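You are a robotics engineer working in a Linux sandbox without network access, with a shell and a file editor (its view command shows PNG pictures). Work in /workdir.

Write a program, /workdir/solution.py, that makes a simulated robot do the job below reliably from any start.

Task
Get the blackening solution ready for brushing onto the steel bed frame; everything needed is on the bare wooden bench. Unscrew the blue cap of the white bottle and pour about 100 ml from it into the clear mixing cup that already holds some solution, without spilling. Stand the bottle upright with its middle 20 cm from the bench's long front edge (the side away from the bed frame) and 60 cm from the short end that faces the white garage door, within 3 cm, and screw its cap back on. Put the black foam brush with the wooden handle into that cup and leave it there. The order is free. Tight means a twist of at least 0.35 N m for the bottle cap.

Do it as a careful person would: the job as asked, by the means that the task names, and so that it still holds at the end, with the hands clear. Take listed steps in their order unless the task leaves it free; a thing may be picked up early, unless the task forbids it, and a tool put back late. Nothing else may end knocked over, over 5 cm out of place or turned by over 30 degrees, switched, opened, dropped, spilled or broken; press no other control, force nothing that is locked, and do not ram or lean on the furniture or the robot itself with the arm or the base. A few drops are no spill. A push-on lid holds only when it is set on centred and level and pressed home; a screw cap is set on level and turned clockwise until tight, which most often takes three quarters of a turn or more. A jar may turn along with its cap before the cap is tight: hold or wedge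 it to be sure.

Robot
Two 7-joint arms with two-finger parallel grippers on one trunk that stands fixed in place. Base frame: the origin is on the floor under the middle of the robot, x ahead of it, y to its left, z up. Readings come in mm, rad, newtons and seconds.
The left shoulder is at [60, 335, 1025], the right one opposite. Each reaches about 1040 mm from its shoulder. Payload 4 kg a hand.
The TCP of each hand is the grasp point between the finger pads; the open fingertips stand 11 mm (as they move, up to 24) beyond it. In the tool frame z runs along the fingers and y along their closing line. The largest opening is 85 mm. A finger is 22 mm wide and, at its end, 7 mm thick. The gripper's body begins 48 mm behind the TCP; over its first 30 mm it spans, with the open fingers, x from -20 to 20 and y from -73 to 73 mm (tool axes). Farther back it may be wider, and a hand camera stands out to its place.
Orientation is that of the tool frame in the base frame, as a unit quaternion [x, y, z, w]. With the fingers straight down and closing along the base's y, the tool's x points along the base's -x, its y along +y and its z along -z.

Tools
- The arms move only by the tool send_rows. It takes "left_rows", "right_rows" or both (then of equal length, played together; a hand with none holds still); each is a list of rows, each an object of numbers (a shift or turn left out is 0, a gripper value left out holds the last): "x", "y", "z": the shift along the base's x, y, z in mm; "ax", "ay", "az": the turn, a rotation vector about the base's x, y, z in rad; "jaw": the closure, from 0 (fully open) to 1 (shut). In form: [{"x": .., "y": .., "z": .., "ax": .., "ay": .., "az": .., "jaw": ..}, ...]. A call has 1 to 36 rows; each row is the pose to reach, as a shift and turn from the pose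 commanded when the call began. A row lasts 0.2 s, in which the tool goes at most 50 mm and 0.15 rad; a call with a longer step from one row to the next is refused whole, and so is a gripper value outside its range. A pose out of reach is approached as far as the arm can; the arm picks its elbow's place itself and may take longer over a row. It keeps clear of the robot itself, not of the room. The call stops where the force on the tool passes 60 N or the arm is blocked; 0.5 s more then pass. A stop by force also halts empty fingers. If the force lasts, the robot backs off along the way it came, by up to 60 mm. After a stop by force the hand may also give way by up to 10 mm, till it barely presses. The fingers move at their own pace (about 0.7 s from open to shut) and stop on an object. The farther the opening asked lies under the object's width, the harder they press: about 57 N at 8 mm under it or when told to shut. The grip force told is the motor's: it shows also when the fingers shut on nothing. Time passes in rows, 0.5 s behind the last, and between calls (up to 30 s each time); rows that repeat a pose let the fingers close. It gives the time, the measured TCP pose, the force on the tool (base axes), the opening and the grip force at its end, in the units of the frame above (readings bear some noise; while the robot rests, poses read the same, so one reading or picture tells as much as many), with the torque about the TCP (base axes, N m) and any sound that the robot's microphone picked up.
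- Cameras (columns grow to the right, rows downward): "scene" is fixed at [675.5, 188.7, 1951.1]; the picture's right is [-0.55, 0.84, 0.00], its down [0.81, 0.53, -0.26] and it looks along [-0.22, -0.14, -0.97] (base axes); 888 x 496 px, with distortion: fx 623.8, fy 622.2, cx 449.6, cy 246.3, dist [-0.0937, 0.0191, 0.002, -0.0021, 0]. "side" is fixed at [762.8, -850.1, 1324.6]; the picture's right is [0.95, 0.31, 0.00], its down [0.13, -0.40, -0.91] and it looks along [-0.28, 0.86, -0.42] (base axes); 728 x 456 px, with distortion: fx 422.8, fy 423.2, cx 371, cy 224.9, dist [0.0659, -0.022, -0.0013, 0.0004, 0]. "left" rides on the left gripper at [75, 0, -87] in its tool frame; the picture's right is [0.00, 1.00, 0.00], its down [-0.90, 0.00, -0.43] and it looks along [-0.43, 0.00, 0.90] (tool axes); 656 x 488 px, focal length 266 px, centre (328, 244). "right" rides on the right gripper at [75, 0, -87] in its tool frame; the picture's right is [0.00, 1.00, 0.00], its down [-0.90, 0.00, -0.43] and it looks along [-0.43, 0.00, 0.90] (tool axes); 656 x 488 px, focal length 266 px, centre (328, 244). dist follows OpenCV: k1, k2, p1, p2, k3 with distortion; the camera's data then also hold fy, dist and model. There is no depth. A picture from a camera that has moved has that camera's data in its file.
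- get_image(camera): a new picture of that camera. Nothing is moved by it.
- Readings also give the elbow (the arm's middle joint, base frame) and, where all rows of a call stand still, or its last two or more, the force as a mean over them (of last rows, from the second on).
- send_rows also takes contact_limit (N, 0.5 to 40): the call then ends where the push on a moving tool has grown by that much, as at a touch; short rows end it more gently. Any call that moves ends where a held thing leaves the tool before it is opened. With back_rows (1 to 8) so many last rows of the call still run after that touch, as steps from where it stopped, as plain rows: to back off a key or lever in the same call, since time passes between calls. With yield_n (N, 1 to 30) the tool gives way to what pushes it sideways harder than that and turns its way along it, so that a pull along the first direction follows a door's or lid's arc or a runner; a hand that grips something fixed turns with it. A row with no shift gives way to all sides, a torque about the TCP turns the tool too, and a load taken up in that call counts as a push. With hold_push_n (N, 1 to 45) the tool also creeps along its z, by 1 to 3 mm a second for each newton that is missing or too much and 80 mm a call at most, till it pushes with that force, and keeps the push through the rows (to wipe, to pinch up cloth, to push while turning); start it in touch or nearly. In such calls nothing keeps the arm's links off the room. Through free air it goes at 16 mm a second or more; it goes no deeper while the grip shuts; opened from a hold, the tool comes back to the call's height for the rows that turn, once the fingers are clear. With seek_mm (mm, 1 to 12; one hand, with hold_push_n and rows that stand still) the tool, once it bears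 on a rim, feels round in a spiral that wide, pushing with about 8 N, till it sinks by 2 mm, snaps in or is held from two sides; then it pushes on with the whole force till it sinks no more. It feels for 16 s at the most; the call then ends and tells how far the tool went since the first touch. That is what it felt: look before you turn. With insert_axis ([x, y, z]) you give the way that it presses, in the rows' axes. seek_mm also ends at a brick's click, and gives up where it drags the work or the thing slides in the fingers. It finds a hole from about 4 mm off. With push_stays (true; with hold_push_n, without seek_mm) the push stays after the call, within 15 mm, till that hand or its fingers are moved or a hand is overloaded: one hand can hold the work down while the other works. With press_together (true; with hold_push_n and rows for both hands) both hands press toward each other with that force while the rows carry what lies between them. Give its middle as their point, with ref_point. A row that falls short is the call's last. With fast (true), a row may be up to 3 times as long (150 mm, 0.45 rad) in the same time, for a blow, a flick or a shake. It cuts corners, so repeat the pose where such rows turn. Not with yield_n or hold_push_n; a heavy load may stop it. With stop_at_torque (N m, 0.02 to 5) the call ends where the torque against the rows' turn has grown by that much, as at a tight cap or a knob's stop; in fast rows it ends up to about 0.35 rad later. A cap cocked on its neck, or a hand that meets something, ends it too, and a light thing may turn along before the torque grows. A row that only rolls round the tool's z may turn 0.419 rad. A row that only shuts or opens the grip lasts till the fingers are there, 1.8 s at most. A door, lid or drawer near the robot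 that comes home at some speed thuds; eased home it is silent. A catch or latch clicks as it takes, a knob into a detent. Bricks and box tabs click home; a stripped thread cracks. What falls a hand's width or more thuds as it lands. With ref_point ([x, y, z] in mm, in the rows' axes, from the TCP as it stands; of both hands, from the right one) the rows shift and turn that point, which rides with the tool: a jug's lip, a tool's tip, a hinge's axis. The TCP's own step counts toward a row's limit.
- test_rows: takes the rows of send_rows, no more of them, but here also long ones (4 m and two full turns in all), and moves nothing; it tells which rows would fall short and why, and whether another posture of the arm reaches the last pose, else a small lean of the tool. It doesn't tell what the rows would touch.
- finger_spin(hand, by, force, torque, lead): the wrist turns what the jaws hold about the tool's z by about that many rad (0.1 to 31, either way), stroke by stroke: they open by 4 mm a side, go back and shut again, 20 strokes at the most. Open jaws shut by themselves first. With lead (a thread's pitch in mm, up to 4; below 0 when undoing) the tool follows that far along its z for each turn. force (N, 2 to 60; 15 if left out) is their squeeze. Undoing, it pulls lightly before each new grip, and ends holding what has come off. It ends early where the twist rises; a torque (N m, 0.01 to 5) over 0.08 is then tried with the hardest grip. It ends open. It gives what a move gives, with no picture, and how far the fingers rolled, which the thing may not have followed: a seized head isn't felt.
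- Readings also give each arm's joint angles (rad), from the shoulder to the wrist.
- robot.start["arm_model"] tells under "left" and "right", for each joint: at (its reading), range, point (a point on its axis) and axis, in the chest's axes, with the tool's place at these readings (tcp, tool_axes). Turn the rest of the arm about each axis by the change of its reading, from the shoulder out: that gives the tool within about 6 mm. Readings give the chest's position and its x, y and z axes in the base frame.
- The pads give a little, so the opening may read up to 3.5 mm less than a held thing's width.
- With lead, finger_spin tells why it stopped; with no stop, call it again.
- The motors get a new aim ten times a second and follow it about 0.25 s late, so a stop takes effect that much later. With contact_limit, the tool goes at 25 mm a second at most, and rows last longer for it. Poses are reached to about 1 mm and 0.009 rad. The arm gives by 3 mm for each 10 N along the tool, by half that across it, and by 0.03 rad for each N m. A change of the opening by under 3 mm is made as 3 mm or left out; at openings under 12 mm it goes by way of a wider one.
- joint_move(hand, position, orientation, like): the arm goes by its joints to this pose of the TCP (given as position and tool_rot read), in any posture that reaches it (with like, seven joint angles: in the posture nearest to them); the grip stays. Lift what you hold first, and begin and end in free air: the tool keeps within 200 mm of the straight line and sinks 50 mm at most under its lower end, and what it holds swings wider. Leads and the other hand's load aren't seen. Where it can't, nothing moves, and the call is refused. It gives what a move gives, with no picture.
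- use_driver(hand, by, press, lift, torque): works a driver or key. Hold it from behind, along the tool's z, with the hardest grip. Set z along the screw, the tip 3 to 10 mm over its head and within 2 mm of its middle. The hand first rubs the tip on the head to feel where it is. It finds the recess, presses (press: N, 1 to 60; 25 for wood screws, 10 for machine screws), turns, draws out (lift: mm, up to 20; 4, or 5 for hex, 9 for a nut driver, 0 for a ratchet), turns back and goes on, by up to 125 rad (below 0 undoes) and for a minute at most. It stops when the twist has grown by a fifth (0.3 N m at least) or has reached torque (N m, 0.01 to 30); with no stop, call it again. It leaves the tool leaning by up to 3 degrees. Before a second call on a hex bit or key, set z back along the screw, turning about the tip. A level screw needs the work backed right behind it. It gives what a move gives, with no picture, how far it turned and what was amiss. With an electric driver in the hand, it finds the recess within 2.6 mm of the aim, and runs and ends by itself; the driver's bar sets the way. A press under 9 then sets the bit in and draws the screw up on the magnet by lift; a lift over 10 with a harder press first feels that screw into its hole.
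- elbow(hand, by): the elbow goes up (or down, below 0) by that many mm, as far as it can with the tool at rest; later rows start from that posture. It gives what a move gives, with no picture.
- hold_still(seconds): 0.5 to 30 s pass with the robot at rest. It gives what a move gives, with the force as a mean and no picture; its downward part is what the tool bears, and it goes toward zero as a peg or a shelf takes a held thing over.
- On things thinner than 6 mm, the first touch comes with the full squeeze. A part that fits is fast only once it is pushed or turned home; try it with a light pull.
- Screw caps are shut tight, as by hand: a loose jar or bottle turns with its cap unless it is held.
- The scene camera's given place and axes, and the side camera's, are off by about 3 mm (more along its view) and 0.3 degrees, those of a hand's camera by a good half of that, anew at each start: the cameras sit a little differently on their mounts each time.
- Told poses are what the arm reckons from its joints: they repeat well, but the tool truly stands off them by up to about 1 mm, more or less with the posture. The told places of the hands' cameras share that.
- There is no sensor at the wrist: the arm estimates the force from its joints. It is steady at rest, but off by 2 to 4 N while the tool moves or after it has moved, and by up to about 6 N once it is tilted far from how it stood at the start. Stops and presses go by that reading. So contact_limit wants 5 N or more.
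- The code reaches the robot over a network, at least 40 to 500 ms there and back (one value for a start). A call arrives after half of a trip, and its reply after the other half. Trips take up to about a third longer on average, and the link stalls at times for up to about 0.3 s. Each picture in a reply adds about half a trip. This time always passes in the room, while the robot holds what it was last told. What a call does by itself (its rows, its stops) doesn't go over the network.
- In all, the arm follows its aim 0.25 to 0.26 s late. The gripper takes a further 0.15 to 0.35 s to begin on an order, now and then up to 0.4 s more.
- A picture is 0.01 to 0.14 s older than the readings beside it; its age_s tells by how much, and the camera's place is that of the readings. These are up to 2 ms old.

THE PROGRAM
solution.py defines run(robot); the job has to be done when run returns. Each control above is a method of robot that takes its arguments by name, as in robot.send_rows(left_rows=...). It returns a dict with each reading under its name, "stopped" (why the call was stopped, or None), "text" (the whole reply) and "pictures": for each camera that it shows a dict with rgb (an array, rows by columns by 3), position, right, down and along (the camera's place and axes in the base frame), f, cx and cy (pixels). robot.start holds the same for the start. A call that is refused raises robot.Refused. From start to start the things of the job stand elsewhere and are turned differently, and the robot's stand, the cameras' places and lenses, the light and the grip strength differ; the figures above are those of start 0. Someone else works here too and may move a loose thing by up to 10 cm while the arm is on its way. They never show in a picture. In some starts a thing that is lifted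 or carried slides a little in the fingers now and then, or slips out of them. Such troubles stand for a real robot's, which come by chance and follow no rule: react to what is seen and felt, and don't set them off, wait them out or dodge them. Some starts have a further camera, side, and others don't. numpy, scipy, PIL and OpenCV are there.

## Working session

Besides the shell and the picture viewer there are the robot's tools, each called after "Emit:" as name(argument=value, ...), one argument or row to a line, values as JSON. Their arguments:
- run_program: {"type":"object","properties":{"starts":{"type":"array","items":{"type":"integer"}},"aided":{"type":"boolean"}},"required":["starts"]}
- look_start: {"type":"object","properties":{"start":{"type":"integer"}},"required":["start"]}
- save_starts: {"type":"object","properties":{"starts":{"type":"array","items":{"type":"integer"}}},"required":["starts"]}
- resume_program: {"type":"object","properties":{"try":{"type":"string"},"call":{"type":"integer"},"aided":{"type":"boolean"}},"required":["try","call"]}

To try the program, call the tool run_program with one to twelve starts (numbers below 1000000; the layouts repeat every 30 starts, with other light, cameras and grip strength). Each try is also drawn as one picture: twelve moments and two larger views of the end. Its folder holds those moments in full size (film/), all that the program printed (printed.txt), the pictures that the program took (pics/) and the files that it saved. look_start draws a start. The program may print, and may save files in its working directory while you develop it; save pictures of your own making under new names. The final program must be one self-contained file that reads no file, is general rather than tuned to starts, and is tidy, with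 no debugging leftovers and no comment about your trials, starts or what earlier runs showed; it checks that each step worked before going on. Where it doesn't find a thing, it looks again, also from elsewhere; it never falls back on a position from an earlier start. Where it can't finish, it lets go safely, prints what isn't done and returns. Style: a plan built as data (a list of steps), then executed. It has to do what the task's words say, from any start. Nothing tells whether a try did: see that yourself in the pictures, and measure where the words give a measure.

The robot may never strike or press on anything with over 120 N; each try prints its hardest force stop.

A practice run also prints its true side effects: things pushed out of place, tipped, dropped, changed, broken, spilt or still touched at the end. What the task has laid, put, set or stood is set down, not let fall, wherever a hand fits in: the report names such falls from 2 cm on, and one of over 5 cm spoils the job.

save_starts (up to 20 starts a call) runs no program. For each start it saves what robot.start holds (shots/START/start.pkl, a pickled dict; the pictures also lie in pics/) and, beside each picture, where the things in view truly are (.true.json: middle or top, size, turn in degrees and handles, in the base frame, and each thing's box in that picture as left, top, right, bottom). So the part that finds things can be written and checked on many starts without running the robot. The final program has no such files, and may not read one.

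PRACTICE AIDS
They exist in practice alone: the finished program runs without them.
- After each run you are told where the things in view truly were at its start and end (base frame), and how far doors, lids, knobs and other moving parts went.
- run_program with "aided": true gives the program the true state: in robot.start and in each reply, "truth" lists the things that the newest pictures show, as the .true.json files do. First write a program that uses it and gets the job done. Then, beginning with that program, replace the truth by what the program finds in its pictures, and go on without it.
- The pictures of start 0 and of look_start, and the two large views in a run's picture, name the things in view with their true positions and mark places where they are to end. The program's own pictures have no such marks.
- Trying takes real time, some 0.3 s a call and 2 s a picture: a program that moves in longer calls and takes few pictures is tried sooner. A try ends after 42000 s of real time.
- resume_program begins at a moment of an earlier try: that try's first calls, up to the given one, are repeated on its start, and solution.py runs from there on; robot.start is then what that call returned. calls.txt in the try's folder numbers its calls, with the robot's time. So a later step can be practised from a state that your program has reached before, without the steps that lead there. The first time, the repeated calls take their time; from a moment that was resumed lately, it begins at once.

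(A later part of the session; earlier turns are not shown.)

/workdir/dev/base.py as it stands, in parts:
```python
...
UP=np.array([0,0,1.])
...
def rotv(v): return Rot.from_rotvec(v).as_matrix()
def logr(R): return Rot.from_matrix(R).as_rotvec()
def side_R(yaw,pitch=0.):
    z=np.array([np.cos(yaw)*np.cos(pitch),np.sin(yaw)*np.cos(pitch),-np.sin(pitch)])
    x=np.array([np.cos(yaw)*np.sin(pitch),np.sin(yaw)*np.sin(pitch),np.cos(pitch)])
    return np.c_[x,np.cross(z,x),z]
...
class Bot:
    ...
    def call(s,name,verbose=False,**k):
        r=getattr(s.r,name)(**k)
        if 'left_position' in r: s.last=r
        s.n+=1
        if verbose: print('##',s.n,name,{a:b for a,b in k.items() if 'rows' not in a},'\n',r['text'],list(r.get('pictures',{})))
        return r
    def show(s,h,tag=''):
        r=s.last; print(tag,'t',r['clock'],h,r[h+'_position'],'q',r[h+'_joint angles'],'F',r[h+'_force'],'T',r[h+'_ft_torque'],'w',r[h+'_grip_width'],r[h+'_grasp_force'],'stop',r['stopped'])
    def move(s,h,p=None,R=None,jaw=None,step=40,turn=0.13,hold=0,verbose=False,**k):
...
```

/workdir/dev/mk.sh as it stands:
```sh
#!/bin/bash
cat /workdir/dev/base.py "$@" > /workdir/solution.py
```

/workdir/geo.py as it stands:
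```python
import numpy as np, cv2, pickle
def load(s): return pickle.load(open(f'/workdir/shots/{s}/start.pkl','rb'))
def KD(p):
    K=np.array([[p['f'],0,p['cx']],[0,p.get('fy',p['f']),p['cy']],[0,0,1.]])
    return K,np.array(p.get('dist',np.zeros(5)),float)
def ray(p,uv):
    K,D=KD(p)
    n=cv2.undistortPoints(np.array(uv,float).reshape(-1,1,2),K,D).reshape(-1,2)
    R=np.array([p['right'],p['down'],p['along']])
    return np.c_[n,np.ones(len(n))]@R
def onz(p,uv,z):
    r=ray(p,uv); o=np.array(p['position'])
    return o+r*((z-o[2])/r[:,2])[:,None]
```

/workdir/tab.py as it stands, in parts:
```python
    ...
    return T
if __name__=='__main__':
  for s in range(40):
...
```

```bash
cd /workdir; ls runs/004_start0 runs/004_start0/pics; cat runs/004_start0/calls.txt | cut -c1-150; head -c 2500 runs/004_start0/printed.txt; cat > dev/mont.py <<'E'
import sys, cv2, numpy as np
def mont(files,out,cols=3,size=(656,488)):
    ims=[]
    for f in files:
        im=cv2.imread(f); s=min(size[0]/im.shape[1],size[1]/im.shape[0])
        im=cv2.resize(im,None,fx=s,fy=s,interpolation=cv2.INTER_AREA)
        c=np.zeros((size[1],size[0],3),np.uint8); c[:im.shape[0],:im.shape[1]]=im[:size[1],:size[0]]
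        cv2.putText(c,f.split('/')[-1][:-4],(5,18),0,0.6,(0,255,255),2); ims.append(c)
    while len(ims)%cols: ims.append(np.zeros_like(ims[0]))
    cv2.imwrite(out,np.vstack([np.hstack(ims[i:i+cols]) for i in range(0,len(ims),cols)]))
if __name__=='__main__': mont(sys.argv[2:],'/workdir/pics/z.png',int(sys.argv[1]))
E
```

```text
runs/004_start0:
calls.txt
film
film.png
pics
printed.txt
solution.py

runs/004_start0/pics:
000_left.json
000_left.png
000_right.json
000_right.png
000_scene.json
000_scene.png
000_side.json
000_side.png
004_left.json
004_left.png
005_scene.json
005_scene.png
006_side.json
006_side.png
008_left.json
008_left.png
010_left.json
010_left.png
015_right.json
015_right.png
017_right.json
017_right.png
018_left.json
018_left.png
020_right.json
020_right.png
021_left.json
021_left.png
022_side.json
022_side.png
026_right.json
026_right.png
027_left.json
027_left.png
028_side.json
028_side.png
030_right.json
030_right.png
031_left.json
031_left.png
032_side.json
032_side.png
1 9.5 s joint_move
2 11.2 s send_rows
3 11.4 s get_image
4 11.8 s get_image
5 12.2 s get_image
6 13.9 s send_rows
7 14.1 s get_image
8 15.8 s send_rows
9 16.1 s get_image
10 18.4 s send_rows
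11 26.0 s joint_move
12 26.3 s get_image
13 27.8 s send_rows
14 28.0 s get_image
15 28.4 s get_image
16 30.1 s send_rows
17 30.3 s get_image
18 30.7 s get_image
19 31.1 s get_image
20 92.6 s finger_spin
21 92.8 s get_image
22 93.2 s get_image
23 93.6 s get_image
24 95.5 s send_rows
25 95.8 s get_image
26 96.1 s get_image
27 96.5 s get_image
[{'name': 'blackener bottle', 'centre': [602.0, -19.0, 884.0], 'size': [72.0, 72.0, 168.0], 'yaw': -2.0, 'tilt': 0, 'foot_top_z': [800.0, 968.0]}, {'name': 'mixing cup', 'centre': [563.0, 337.0, 862.0], 'size': [101.0, 98.0, 124.0], 'yaw': -122.0, 'tilt': 0, 'foot_top_z': [800.0, 924.0]}, {'name': 'bare bench top', 'top': [855.0, -115.0, 800.0], 'size': [1290.0, 760.0], 'yaw': -90.0}, {'name': 'foam brush', 'centre': [607.0, -312.0, 808.0], 'size': [175.0, 50.0, 16.0], 'yaw': -143.0, 'tilt': 0, 'foot_top_z': [800.0, 816.0]}, {'name': 'bottle cap', 'centre': [602.0, -19.0, 963.0], 'size': [33.0, 33.0, 16.0], 'yaw': -2.0, 'tilt': 0, 'foot_top_z': [955.0, 971.0]}]
[[ 0.995  0.536 -0.09   2.418 -0.845 -1.301  0.175]] [0.]
## 1 joint_move {'hand': 'left', 'position': [486.0889008453118, 12.058285412302489, 1025.0], 'orientation': [0.759490826714273, -0.09998886423165008, 0.637288472578474, 0.08390061909861272], 'like': [0.9947438441149394, 0.5356269905426042, -0.0903615520363289, 2.4175967248907146, -0.8451052148026871, -1.3010798306972513, 0.17542368441358394]} 
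 clock: 9.5
left_position: [486.0, 11.6, 1025.3]
left_tool_rot: [0.761, -0.098, 0.636, 0.083]
left_force: [2.0, -4.0, 0.2]
left_ft_torque: [0.3, 0.15, 0.48]
left_grip_width: 85.2
left_grasp_force: 0.0
left_joint angles: [1.0, 0.532, -0.086, 2.414, -0.85, -1.293, 0.178]
left_elbow: [180.1, 154.0, 1388.0]
right_position: [357.8, -114.7, 1213.6]
right_tool_rot: [0.002, 1.0, 0.0, -0.002]
right_force: [0.8, 0.6, 0.1]
right_ft_torque: [-0.21, 0.13, -0.03]
right_grip_width: 85.2
right_grasp_force: 0.1
right_joint angles: [0.572, 0.157, -0.061, 1.147, 0.009, 1.84, 2.506]
right_elbow: [117.9, -299.2, 1440.0]
chest position: [0.2, 0.1, 1024.7]
chest axes: [[1.0, 0.0, 0.0], [0.0, 1.0, 0.0], [0.0, 0.0, 1.0]] []
## 2 send_rows {} 
 clock: 11.2
left_position: [486.0, 12.7, 874.7]
left_tool_rot: [0.759, -0.103, 0.637, 0.084]
left_force: [3.2, -3.5, 1.5]
left_ft_torque: [0.33, 0.29, 0.3]
left_grip_width: 85.2
left_grasp_force: 0.0
left_joint angles: [1.023, 1.072, -0.045, 2.388, -0.773, -1.651, -0.19]
left_elbow: [256.8, 18.1, 1226.9]
right_position: [357.8, -114.7, 1213.6]
right_tool_rot: [0.002, 1.0, 0.0, -0.002]
right_force: [0.7, 0.6, 0.0]
right_ft_torque: [-0.24, 0.1, -0.02]
right_grip_width: 85.2
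right_grasp_force: 0.0
right_joint angles: [0.572, 0.157, -0.061, 1.147, 0.009, 1.84, 2.506]
right_elbow: [117.9, -299.2, 1440.0]
left joints allow a turn about the tool's z of: [3.665, -3.316]
chest position: [0.2, 0.1
```

```bash
cd /workdir; P=runs/004_start0/pics; python3 dev/mont.py 3 $P/004_left.png $P/008_left.png $P/010_left.png $P/015_right.png $P/017_right.png $P/020_right.png $P/021_left.png $P/031_left.png $P/030_right.png
```

```text
(no output)
```

View /workdir/pics/z.png

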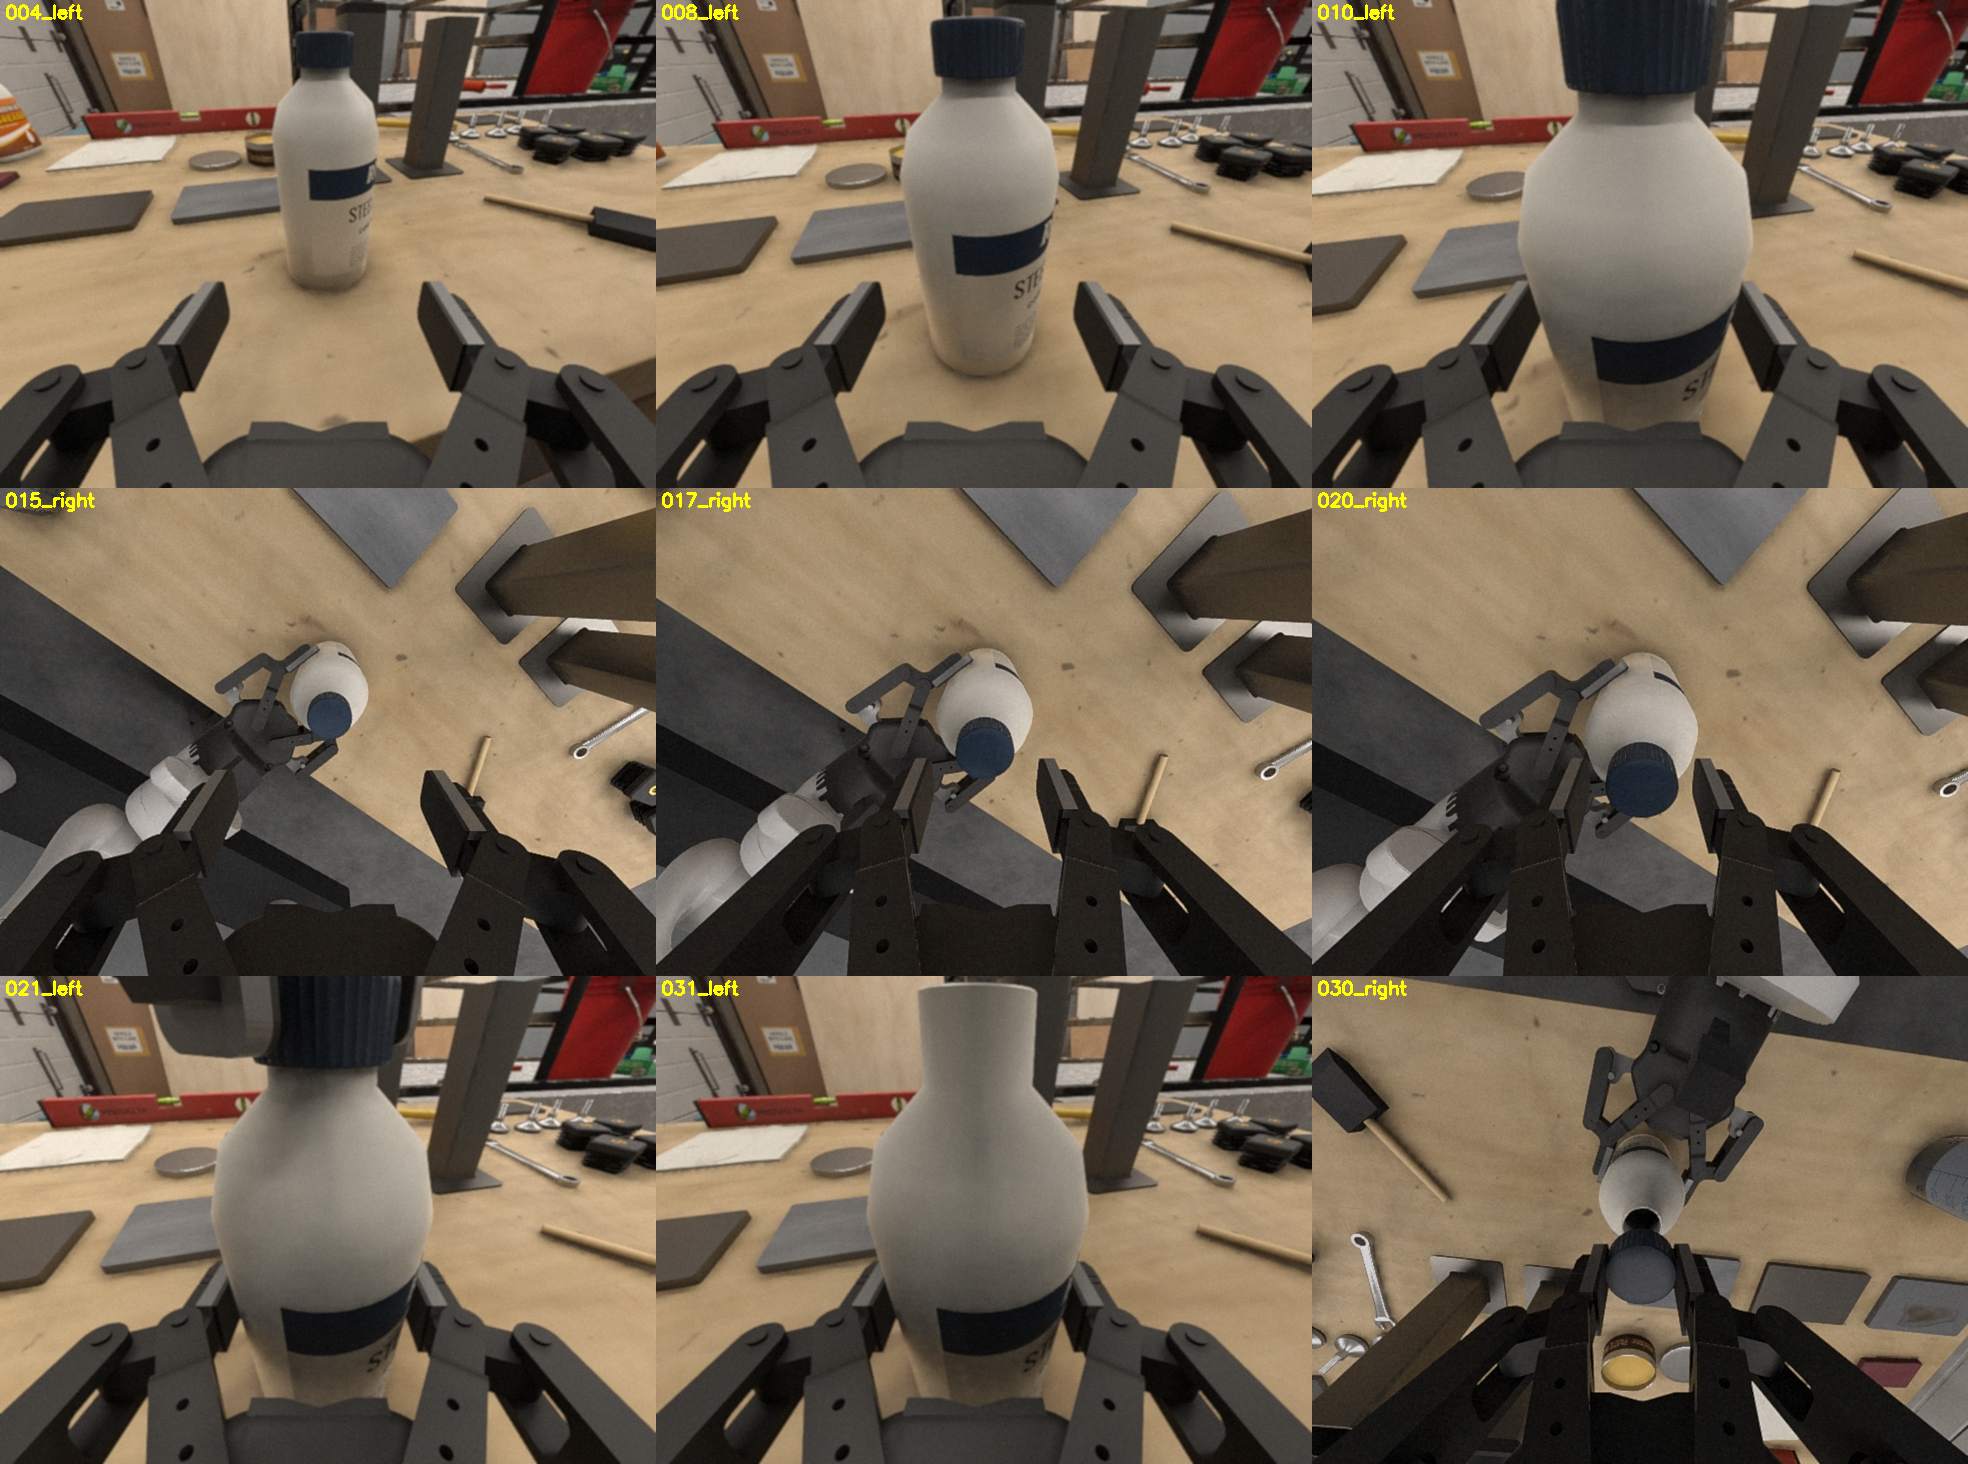

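```bash
cd /workdir; cat >> geo.py <<'E'
import json
def pic(path):
    p=json.load(open(path+'.json')); p={k:(np.array(v) if isinstance(v,list) else v) for k,v in p.items()}
    p['rgb']=cv2.imread(path+'.png')[...,::-1].copy(); return p
def proj(p,X):
    K,D=KD(p); R=np.array([p['right'],p['down'],p['along']])
    c=(np.asarray(X,float).reshape(-1,3)-p['position'])@R.T
    return cv2.projectPoints(c,np.zeros(3),np.zeros(3),K,D)[0].reshape(np.shape(X)[:-1]+(2,))
E
python3 - <<'E'
from geo import *
# unwrap the plane through the axis facing the camera, as tangent radius vs height
def unwrap(p,c,z0,z1,s=5,W=48):
    o=p['position']; d=np.r_[c-o[:2],0]; D=np.linalg.norm(d); d/=D; n=np.array([d[1],-d[0],0])
    r,z=np.meshgrid(np.arange(-W,W,1/s),np.arange(z1,z0,-1/s))
    X=np.r_[c,0]+n*(r*np.sqrt(1-(r/D)**2))[...,None]-d*(r*r/D)[...,None]+z[...,None]*[0,0,1]
    uv=proj(p,X).astype(np.float32)
    im=cv2.remap(p['rgb'],uv[...,0],uv[...,1],cv2.INTER_CUBIC)[...,::-1].copy()
    for zz in range(int(z0),int(z1),10):
        cv2.line(im,(0,int((z1-zz)*s)),(2*W*s,int((z1-zz)*s)),(0,255,0),1); cv2.putText(im,str(zz-800),(2,int((z1-zz)*s)-2),0,0.4,(0,255,255),1)
    for rr in range(-40,41,10): cv2.line(im,((rr+W)*s,0),((rr+W)*s,im.shape[0]),(0,255,0),1)
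    return im
P='runs/004_start0/pics/'
ims=[unwrap(pic(P+f),np.array(c),790,980) for f,c in (('004_left',(602,-19.)),('008_left',(602,-19.)),('031_left',(603,-19.)))]
cv2.imwrite('pics/z.png',np.hstack(ims))
E
```

```text
(no output)
```

View /workdir/pics/z.png

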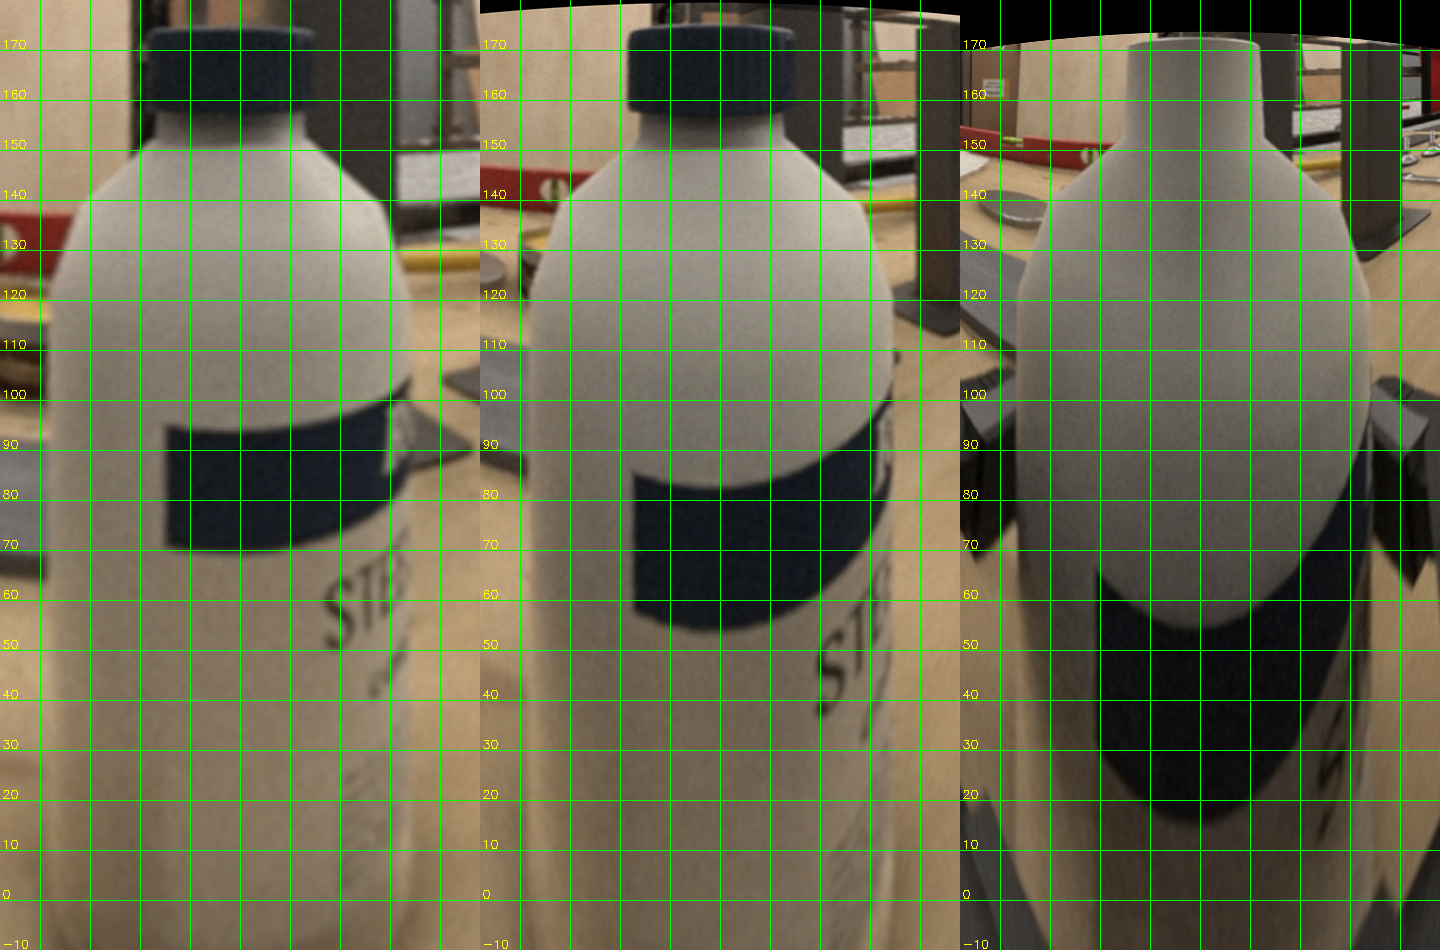

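```bash
cd /workdir
cat > dev/e2.py <<'E'
def run(robot):
    np.set_printoptions(precision=3,suppress=True,linewidth=150)
    print(robot.start.keys())
    b=Bot(robot)
    cup=np.array([563,337,800.])
    p,R=b.pose('right'); b.move('right',p+[-60,-200,60],R); b.show('right')
    p,R=b.pose('left')
    for i in range(2): b.call('hold_still',seconds=2); b.show('left')
    Rb=R.T   # bottle axes in tool frame
    top=R.T@(np.array([603,-19,968.])-p); ax=R.T@UP
    b.move('left',p+[0,0,160],R,step=25); b.show('left')
    b.call('hold_still',seconds=2); b.show('left')
    yaw=np.radians(20); d=np.array([np.sin(yaw),-np.cos(yaw),0]); h=np.array([np.cos(yaw),np.sin(yaw),0])
    R0=side_R(yaw,np.radians(10))
    prof=np.array([(0,36),(60,36),(90,36),(105,36),(120,36),(137,30),(150,14),(168,14)],float)
    hs=np.linspace(0,168,85); rs=np.interp(hs,*prof.T)
    def pose(th):
        Rt=rotv(h*th)@R0; a=Rt@ax; lipdir=rotv(h*th)@d
        u=-(168-hs)*np.sin(th)+(rs-13)*np.cos(th); v=-(168-hs)*np.cos(th)-(rs-13)*np.sin(th)
        m=u>-(35+15); zl=924+14-min(v[m].min(),0)
        lip=cup-15*d; lip[2]=zl
        return lip-13*lipdir-Rt@top,Rt
    p1,R1=pose(0); print(p1)
    b.move('left',p1,R1,step=25); b.show('left')
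    # observer
    vy=np.radians(70); v=np.array([np.cos(vy),np.sin(vy),0])
    Rv=side_R(vy,np.radians(35))@rotv([0,0,np.pi]); pv=cup-150*v+[0,0,105]
    print(robot.test_rows(right_rows=[dict(zip(('x','y','z','ax','ay','az'),map(float,np.r_[pv+[0,0,100]-b.pose('right')[0],logr(Rv@b.pose('right')[1].T)])))])['text'])
    b.move('right',pv+[0,0,100],Rv); b.show('right'); b.pic('right')
    b.move('right',pv,Rv); b.show('right'); b.pic('right'); b.pic('scene')
    for deg in (20,35,45,50,55,60,64,68,72,76,80,84):
        p1,R1=pose(np.radians(deg)); b.move('left',p1,R1,step=15,turn=0.06); b.show('left',deg)
        if deg>=50:
            b.pic('right'); b.pic('left')
            b.call('hold_still',seconds=3); b.show('left','   ')
            b.pic('right')
    b.pic('side')
    for deg in (70,50,35,20,0):
        p1,R1=pose(np.radians(deg)); b.move('left',p1,R1,step=25,turn=0.12); b.show('left',deg)
    b.pic('right'); b.pic('side'); b.pic('scene')
E
dev/mk.sh dev/e2.py
```

```text
(no output)
```

Emit:
resume_program(
  try="004_start0",
  call=27,
  aided=true,
)

```text
start 0: the program ran to its end; ended at 186 s after 69 calls; force stops 0; side effects: blackener bottle/cap tipped; blackener bottle is still touched; blackener bottle/cap is still touched; picture: runs/005_start0/film.png
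truly, at the start (base frame, mm): blackener bottle middle [602.0, -19.0, 884.0], turned -2.0 degrees; mixing cup middle [563.0, 337.0, 862.0], turned -122.0 degrees; bare bench top top [855.0, -115.0, 800.0], turned -90.0 degrees; foam brush middle [607.0, -312.0, 808.0], turned -143.0 degrees; bottle cap middle [602.0, -19.0, 963.0], turned -2.0 degrees
truly, at the end (base frame, mm): blackener bottle middle [558.0, 370.0, 1004.0], turned 32.0 degrees; mixing cup middle [562.0, 350.0, 868.0], turned -122.0 degrees; bare bench top top [855.0, -115.0, 800.0], turned -90.0 degrees; foam brush middle [607.0, -312.0, 808.0], turned -143.0 degrees; bottle cap middle [517.0, 210.0, 896.0], turned 9.0 degrees; blackened steel plate middle [766.0, 250.0, 805.0], turned -90.0 degrees; oily steel plate middle [766.0, 440.0, 805.0], turned -90.0 degrees; steel sample plate middle [766.0, 60.0, 805.0], turned -90.0 degrees; maroon scuff pad middle [915.0, 450.0, 806.0]; steel centre leg middle [816.0, -120.0, 900.0], turned -90.0 degrees; wax tin lid middle [936.0, 100.0, 805.0], turned -90.0 degrees; hammer-in insert middle [816.0, -120.0, 991.0], turned -90.0 degrees
4.6, 344.8, 999.7] q [-0.291, 0.993, -1.103, 2.532, -0.824, -2.049, 0.922] F [0.9, -3.1, -1.2] T [0.01, 0.12, 0.49] w 68.5 48.5 stop None
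68 t 150.1 left [553.9, 350.2, 997.2] q [-0.284, 0.986, -1.077, 2.529, -0.834, -2.044, 0.956] F [1.8, -4.4, 0.9] T [0.03, 0.15, 0.66] w 68.5 48.5 stop None
    t 154.6 left [553.8, 350.3, 997.2] q [-0.284, 0.986, -1.077, 2.529, -0.836, -2.044, 0.956] F [1.8, -4.5, 1.6] T [0.04, 0.16, 0.67] w 68.5 48.2 stop None
72 t 156.2 left [552.8, 356.3, 994.6] q [-0.272, 0.983, -1.045, 2.527, -0.846, -2.044, 0.99] F [0.7, -3.8, -0.2] T [-0.04, 0.19, 0.52] w 68.5 48.4 stop None
    t 160.7 left [552.8, 356.3, 994.7] q [-0.272, 0.983, -1.045, 2.527, -0.846, -2.044, 0.988] F [0.7, -3.8, -0.2] T [-0.04, 0.18, 0.52] w 68.5 47.9 stop None
76 t 162.2 left [552.0, 361.3, 992.8] q [-0.265, 0.981, -1.018, 2.531, -0.846, -2.044, 1.018] F [1.9, -3.6, -1.5] T [-0.01, 0.05, 0.57] w 68.5 48.2 stop None
    t 166.8 left [552.1, 361.4, 992.8] q [-0.264, 0.981, -1.016, 2.531, -0.846, -2.046, 1.018] F [1.9, -3.3, -0.4] T [0.04, 0.05, 0.56] w 68.5 48.5 stop None
80 t 168.3 left [551.5, 365.4, 990.8] q [-0.255, 0.979, -0.988, 2.532, -0.848, -2.044, 1.049] F [2.4, -3.3, -0.4] T [-0.09, 0.15, 0.52] w 68.5 48.2 stop None
    t 172.8 left [551.6, 365.5, 991.0] q [-0.255, 0.977, -0.988, 2.532, -0.846, -2.044, 1.049] F [2.3, -3.2, -0.1] T [-0.07, 0.13, 0.51] w 68.5 48.2 stop None
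84 t 174.4 left [551.3, 369.8, 989.8] q [-0.239, 0.977, -0.958, 2.527, -0.859, -2.049, 1.08] F [2.2, -3.9, -1.2] T [-0.07, -0.03, 0.6] w 68.5 48.0 stop None
    t 178.9 left [551.2, 369.9, 989.9] q [-0.239, 0.977, -0.958, 2.527, -0.859, -2.049, 1.08] F [2.1, -4.1, -1.1] T [-0.07, -0.01, 0.61] w 68.5 48.0 stop None
70 t 180.6 left [550.4, 373.0, 988.4] q [-0.234, 0.977, -0.939, 2.531, -0.857, -2.051, 1.098] F [1.7, -3.0, -0.7] T [-0.09, 0.08, 0.5] w 68.5 48.5 stop None
50 t 181.6 left [550.7, 374.3, 987.1] q [-0.236, 0.979, -0.932, 2.531, -0.852, -2.047, 1.103] F [1.4, -3.0, -0.1] T [-0.15, 0.19, 0.51] w 68.5 48.4 stop None
35 t 182.5 left [550.8, 376.5, 987.6] q [-0.239, 0.977, -0.934, 2.527, -0.855, -2.047, 1.094] F [2.2, -2.8, -1.3] T [-0.02, 0.06, 0.5] w 68.5 48.6 stop None
20 t 183.5 left [550.8, 376.8, 989.8] q [-0.262, 0.979, -0.967, 2.529, -0.852, -2.047, 1.094] F [2.6, -2.9, -2.4] T [0.02, -0.1, 0.53] w 68.5 48.4 stop None
0 t 184.6 left [552.4, 372.2, 995.6] q [-0.304, 0.988, -1.042, 2.529, -0.834, -2.053, 1.0] F [0.5, -2.6, -1.4] T [-0.11, 0.08, 0.25] w 68.5 48.2 stop None
```

```bash
cd /workdir; head -c 4200 runs/005_start0/printed.txt; P=runs/005_start0/pics; ls $P | grep png | tr '\n' ' '
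```

```text
dict_keys(['stopped', 'text', 'clock', 'left_position', 'left_tool_rot', 'left_force', 'left_ft_torque', 'left_grip_width', 'left_grasp_force', 'left_joint angles', 'left_elbow', 'right_position', 'right_tool_rot', 'right_force', 'right_ft_torque', 'right_grip_width', 'right_grasp_force', 'right_joint angles', 'right_elbow', 'chest position', 'chest axes', 'taken', 'truth', 'pictures', 'arm_model'])
 t 99.4 right [542.3, -219.0, 1090.0] q [-0.105, 0.522, -0.62, 1.114, 0.293, 1.602, 2.819] F [-0.8, 0.4, -0.8] T [0.07, -0.04, 0.0] w 32.8 56.8 stop None
 t 102.1 left [598.1, -18.3, 874.9] q [0.874, 1.026, 0.054, 2.105, -0.581, -1.365, -0.04] F [0.8, -2.5, 1.3] T [0.22, 0.23, 0.41] w 68.5 48.6 stop None
 t 104.9 left [598.1, -18.4, 874.9] q [0.874, 1.026, 0.054, 2.105, -0.581, -1.365, -0.04] F [0.9, -3.0, 1.5] T [0.22, 0.19, 0.4] w 68.5 47.5 stop None
 t 107.0 left [597.7, -18.2, 1035.6] q [0.894, 0.586, 0.079, 2.129, -0.66, -1.021, 0.216] F [1.2, -2.3, -2.1] T [0.28, 0.27, 0.27] w 68.5 48.9 stop None
 t 109.8 left [597.9, -18.4, 1034.8] q [0.892, 0.588, 0.079, 2.129, -0.658, -1.025, 0.215] F [1.1, -2.4, -2.1] T [0.28, 0.27, 0.29] w 68.5 48.5 stop None
[ 548.646  361.642 1012.911]
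 t 114.6 left [558.9, 293.7, 1016.9] q [-0.286, 1.018, -1.234, 2.532, -0.763, -2.053, 0.695] F [2.2, -3.5, -1.5] T [0.06, 0.11, 0.7] w 68.5 48.0 stop None
every row is in reach
 t 118.9 right [511.0, 194.1, 1005.4] q [0.096, 0.766, -0.951, 1.686, 1.082, 0.115, 2.737] F [2.4, 1.4, -3.1] T [0.27, -0.06, 0.1] w 32.8 56.4 stop None
 t 120.7 right [512.0, 196.2, 905.1] q [0.438, 0.771, -0.351, 1.778, 0.929, -0.332, 2.756] F [1.9, 2.2, -4.5] T [0.25, -0.08, 0.26] w 32.8 56.3 stop None
20 t 122.6 left [558.4, 306.0, 1018.0] q [-0.312, 1.014, -1.253, 2.527, -0.787, -2.053, 0.749] F [1.0, -2.1, -1.0] T [0.07, 0.25, 0.3] w 68.5 48.2 stop None
35 t 123.5 left [557.2, 310.9, 1016.3] q [-0.318, 1.009, -1.239, 2.536, -0.784, -2.047, 0.763] F [2.3, -3.7, 0.5] T [-0.02, 0.42, 0.56] w 68.5 48.1 stop None
45 t 124.7 left [557.4, 319.4, 1012.6] q [-0.316, 1.002, -1.21, 2.532, -0.794, -2.042, 0.792] F [1.5, -3.5, -0.5] T [0.04, 0.34, 0.57] w 68.5 48.0 stop None
50 t 125.8 left [557.0, 326.3, 1008.9] q [-0.316, 1.007, -1.19, 2.532, -0.798, -2.051, 0.834] F [1.5, -4.4, -1.3] T [0.12, 0.25, 0.58] w 68.5 48.0 stop None
    t 130.4 left [557.0, 326.2, 1009.0] q [-0.316, 1.007, -1.19, 2.532, -0.798, -2.051, 0.834] F [1.4, -4.4, -1.4] T [0.12, 0.25, 0.57] w 68.5 47.8 stop None
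55 t 131.9 left [556.1, 332.9, 1005.3] q [-0.305, 1.002, -1.161, 2.531, -0.812, -2.049, 0.866] F [1.1, -3.7, 0.0] T [0.01, 0.3, 0.63] w 68.5 48.2 stop None
    t 136.4 left [556.1, 332.9, 1005.3] q [-0.305, 1.002, -1.161, 2.532, -0.812, -2.049, 0.866] F [1.0, -3.7, 0.0] T [0.01, 0.3, 0.63] w 68.5 48.0 stop None
60 t 138.0 left [555.6, 338.9, 1002.7] q [-0.302, 0.995, -1.134, 2.532, -0.817, -2.046, 0.894] F [0.5, -3.7, -1.0] T [0.04, 0.11, 0.55] w 68.5 47.8 stop None
    t 142.5 left [555.6, 338.9, 1002.6] q [-0.302, 0.995, -1.134, 2.532, -0.817, -2.046, 0.894] F [0.6, -3.7, -1.0] T [0.05, 0.12, 0.54] w 68.5 48.2 stop None
64 t 144.0 left [554.6, 344.8, 999.6] q [-0.291, 0.993, -1.103, 2.532, -0.824, -2.049, 0.922] F [0.9, -3.0, -1.3] T [0.01, 0.12, 0.49] w 68.5 47.8 stop None
    t 148.6 left [554.6, 344.8, 999.7] q [-0.291, 0.993, -1.103, 2.532, -0.824, -2.049, 0.922] F [0.9, -3.1, -1.2] T [0.01, 0.12, 0.49] w 68.5 48.5 stop None
68 t 150.1 left [553.9, 350.2, 997.2] q [-0.284, 0.986, -1.077, 2.529, -0.834, -2.044, 0.956] F [1.8, -4.4, 0.9] T [0.03, 0.15, 0.66] w 68.5 48.5 stop None
    t 154.6 left [553.8, 350.3, 997.2] q [-0.284, 0.986, -1.077, 2.529, -0.836, -2.044, 0.956] F [1.8, -4.5, 1.6] T [0.04, 0.16, 0.67] w 68.5 48.2 stop None
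72 t 156.2 left [552.8, 356.3, 994.6] q [-0.272, 0.983, -1.045, 2.527, -0.846, -2.044, 0.99] F [0.7, -3.8, -0.2] T [-0.04, 0.19, 0.52] w 68.5 48.4 stop None
    t 160.7 left [552.8, 356.3, 994.7] q [-0.272, 0.983, -1.045, 2.527, -0.846, -2.044, 0.988] F [0.7, -3.8, -0.2] T [-0.04, 0.18, 0.52] w 68.5 47.9 stop None
76 t 162.2 left [552.0, 361.3, 992.8] q [-0.265, 0.981, -1.018, 2.531, -0.846, -2.044, 1.018] F [1.9, -3.6, -1.5] T [-0.01, 0.05, 0.57] w 68.5 48.2 stop None
 033_side.png 045_right.png 047_right.png 049_scene.png 054_right.png 055_left.png 058_right.png 060_right.png 061_left.png 063_right.png 066_right.png 067_left.png 069_right.png 071_right.png 072_left.png 075_right.png 077_right.png 078_left.png 080_right.png 082_right.png 084_left.png 086_right.png 088_right.png 089_left.png 092_right.png 094_right.png 095_left.png 097_right.png 099_right.png 100_left.png 103_right.png 104_side.png 110_right.png 111_side.png 112_scene.png 
```

View /workdir/runs/005_start0/film.png

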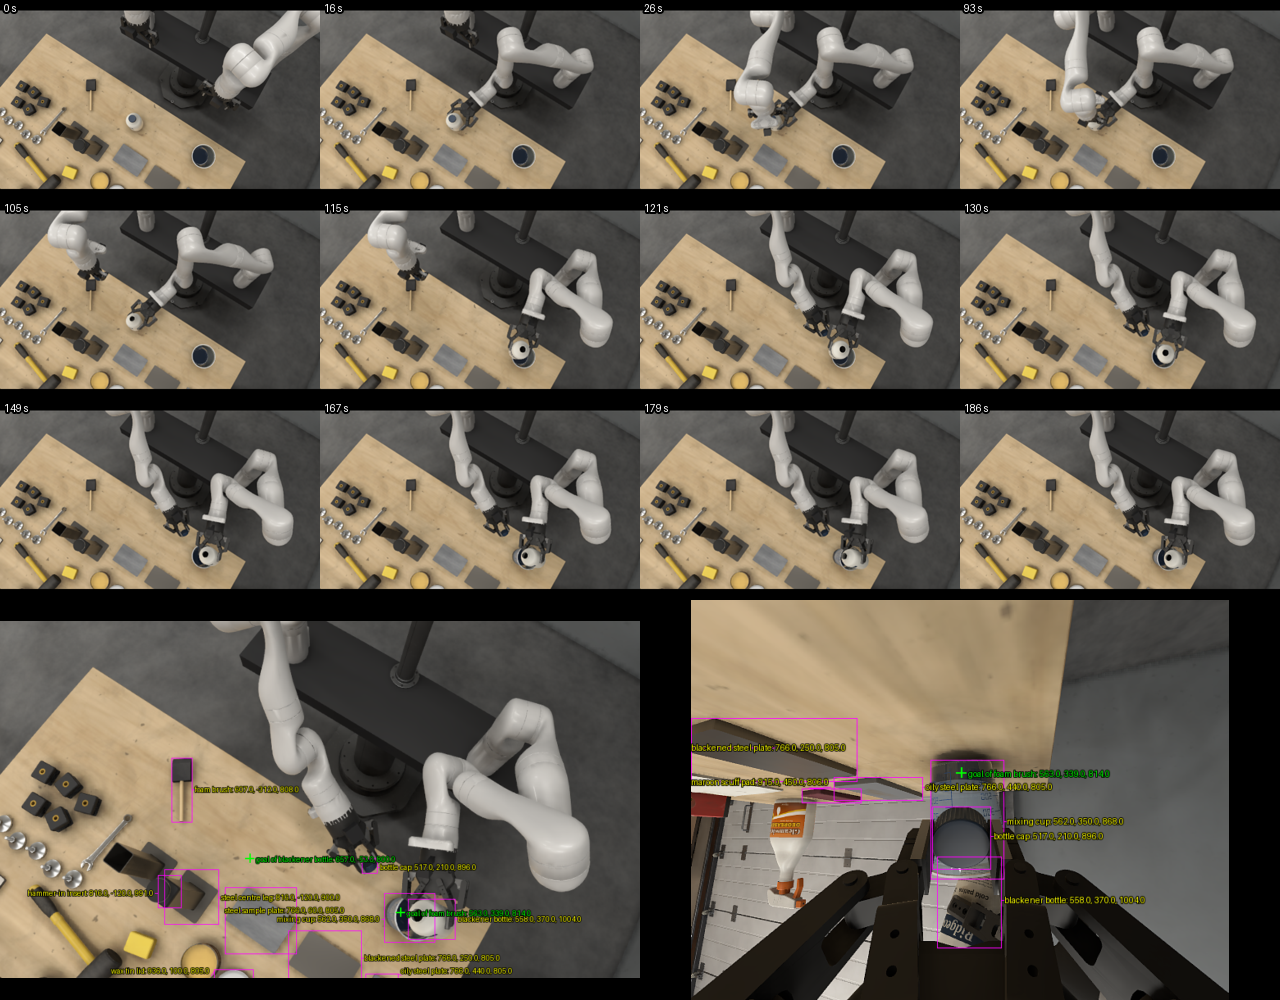

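```bash
cd /workdir; python3 - <<'E'
import cv2, numpy as np
P='runs/005_start0/pics/'
a=cv2.imread(P+'045_right.png')[::-1,::-1]; b=cv2.imread(P+'047_right.png')[::-1,::-1]; c=cv2.imread(P+'055_left.png')
za=cv2.resize(a[160:323,218:437],(656,488),interpolation=cv2.INTER_CUBIC); zb=cv2.resize(b[160:323,218:437],(656,488),interpolation=cv2.INTER_CUBIC)
s=cv2.imread(P+'000_side.png') if False else cv2.imread('shots/0/pics/000_side.png')
zs=cv2.resize(s[0:122,220:384],(656,488),interpolation=cv2.INTER_CUBIC)
cv2.imwrite('pics/z.png',np.vstack([np.hstack([a,b,c]),np.hstack([za,zb,zs])]))
E
```

```text
(no output)
```

View /workdir/pics/z.png

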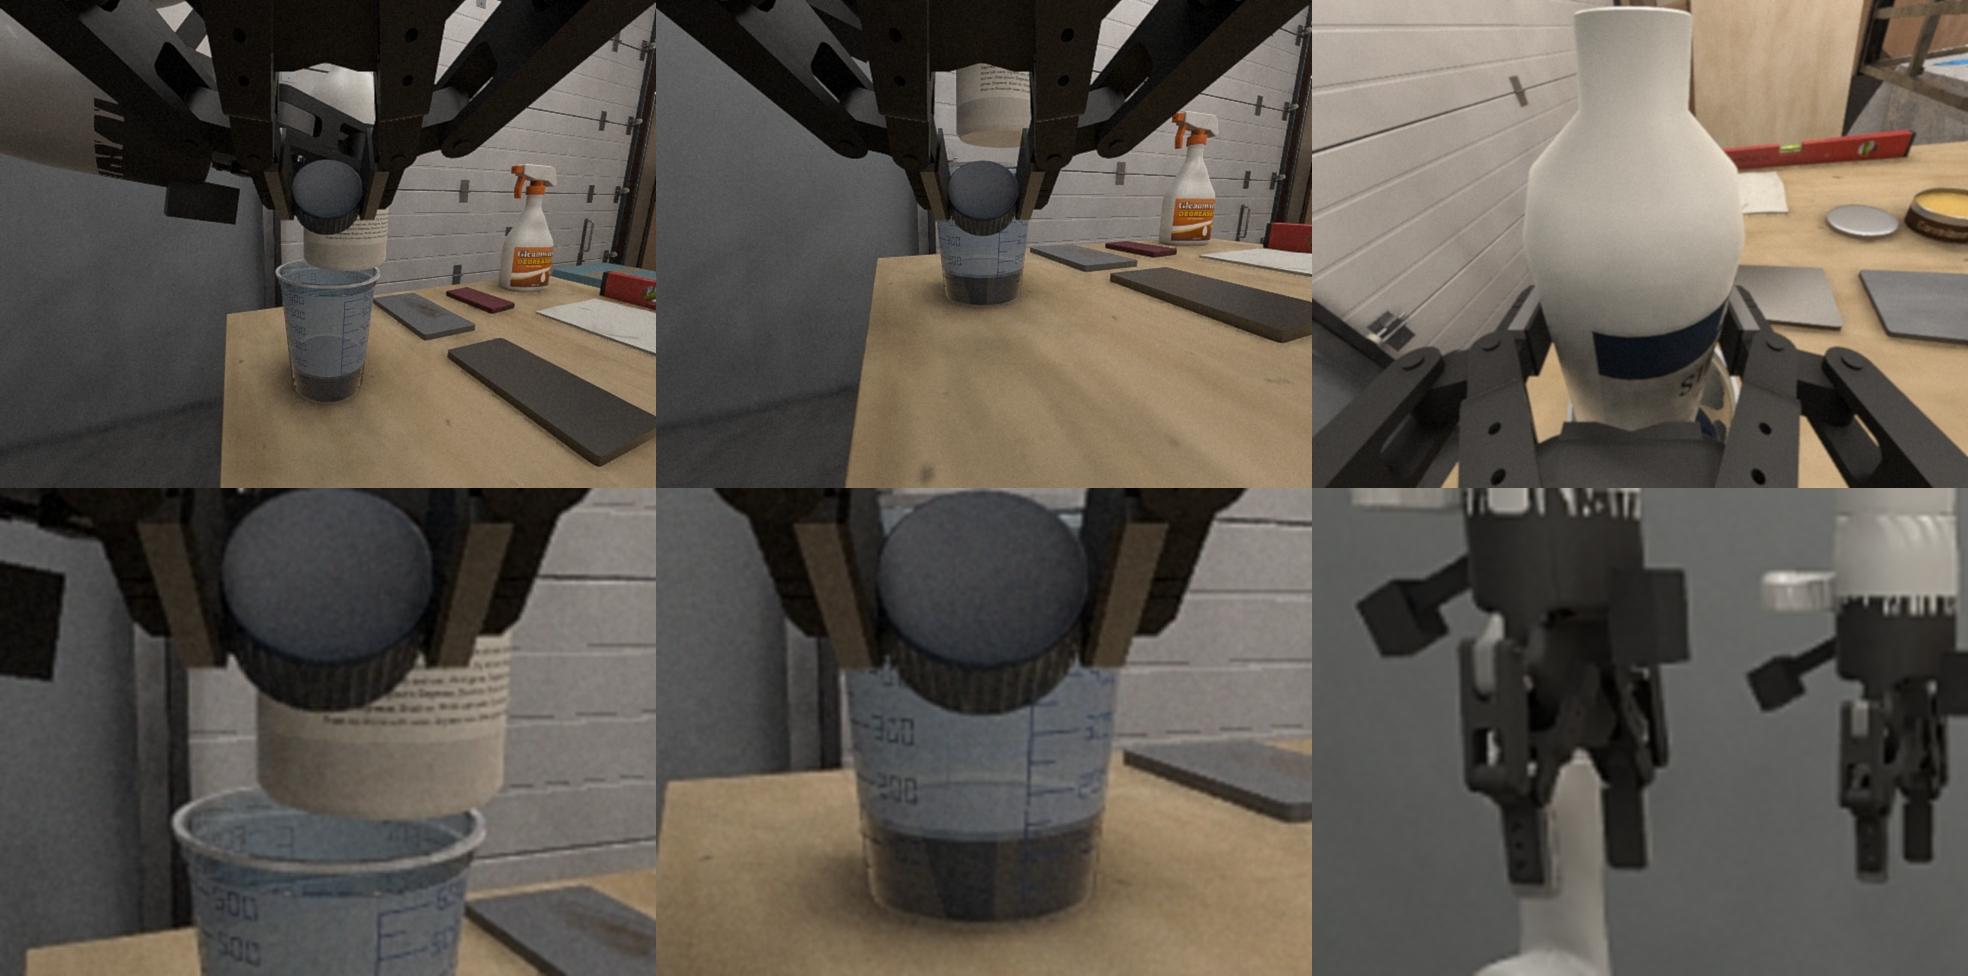

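```bash
cd /workdir; python3 - <<'E'
from geo import *
from scipy.spatial.transform import Rotation as Rot
def plane(p,pos,quat,axis,s=2.2):
    R=Rot.from_quat(quat).as_matrix()
    a,z=np.meshgrid(np.arange(-110,110,1/s),np.arange(-340,40,1/s))
    X=np.array(pos)+a[...,None]*R[:,axis]+z[...,None]*R[:,2]
    uv=proj(p,X).astype(np.float32)
    im=cv2.remap(p['rgb'],uv[...,0],uv[...,1],cv2.INTER_CUBIC)[...,::-1].copy()
    im=(255*(im/255.)**0.6).astype(np.uint8)
    for zz in range(-320,40,40):
        y=int((zz+340)*s); cv2.line(im,(0,y),(1000,y),(0,255,0),1); cv2.putText(im,str(zz),(2,y-2),0,0.4,(0,255,255),1)
    for aa in range(-100,101,50):
        x=int((aa+110)*s); cv2.line(im,(x,0),(x,1000),(0,255,0),1); cv2.putText(im,str(aa),(x,12),0,0.4,(0,255,255),1)
    return im
ims=[]
for s,h,c,ax in ((10,'right','side',0),(21,'left','side',0),(17,'left','side',1),(17,'right','side',1)):
    d=load(s); ims.append(plane(d['pictures'][c],d[h+'_position'],d[h+'_tool_rot'],ax))
cv2.imwrite('pics/z.png',np.hstack(ims))
E
```

```text
(no output)
```

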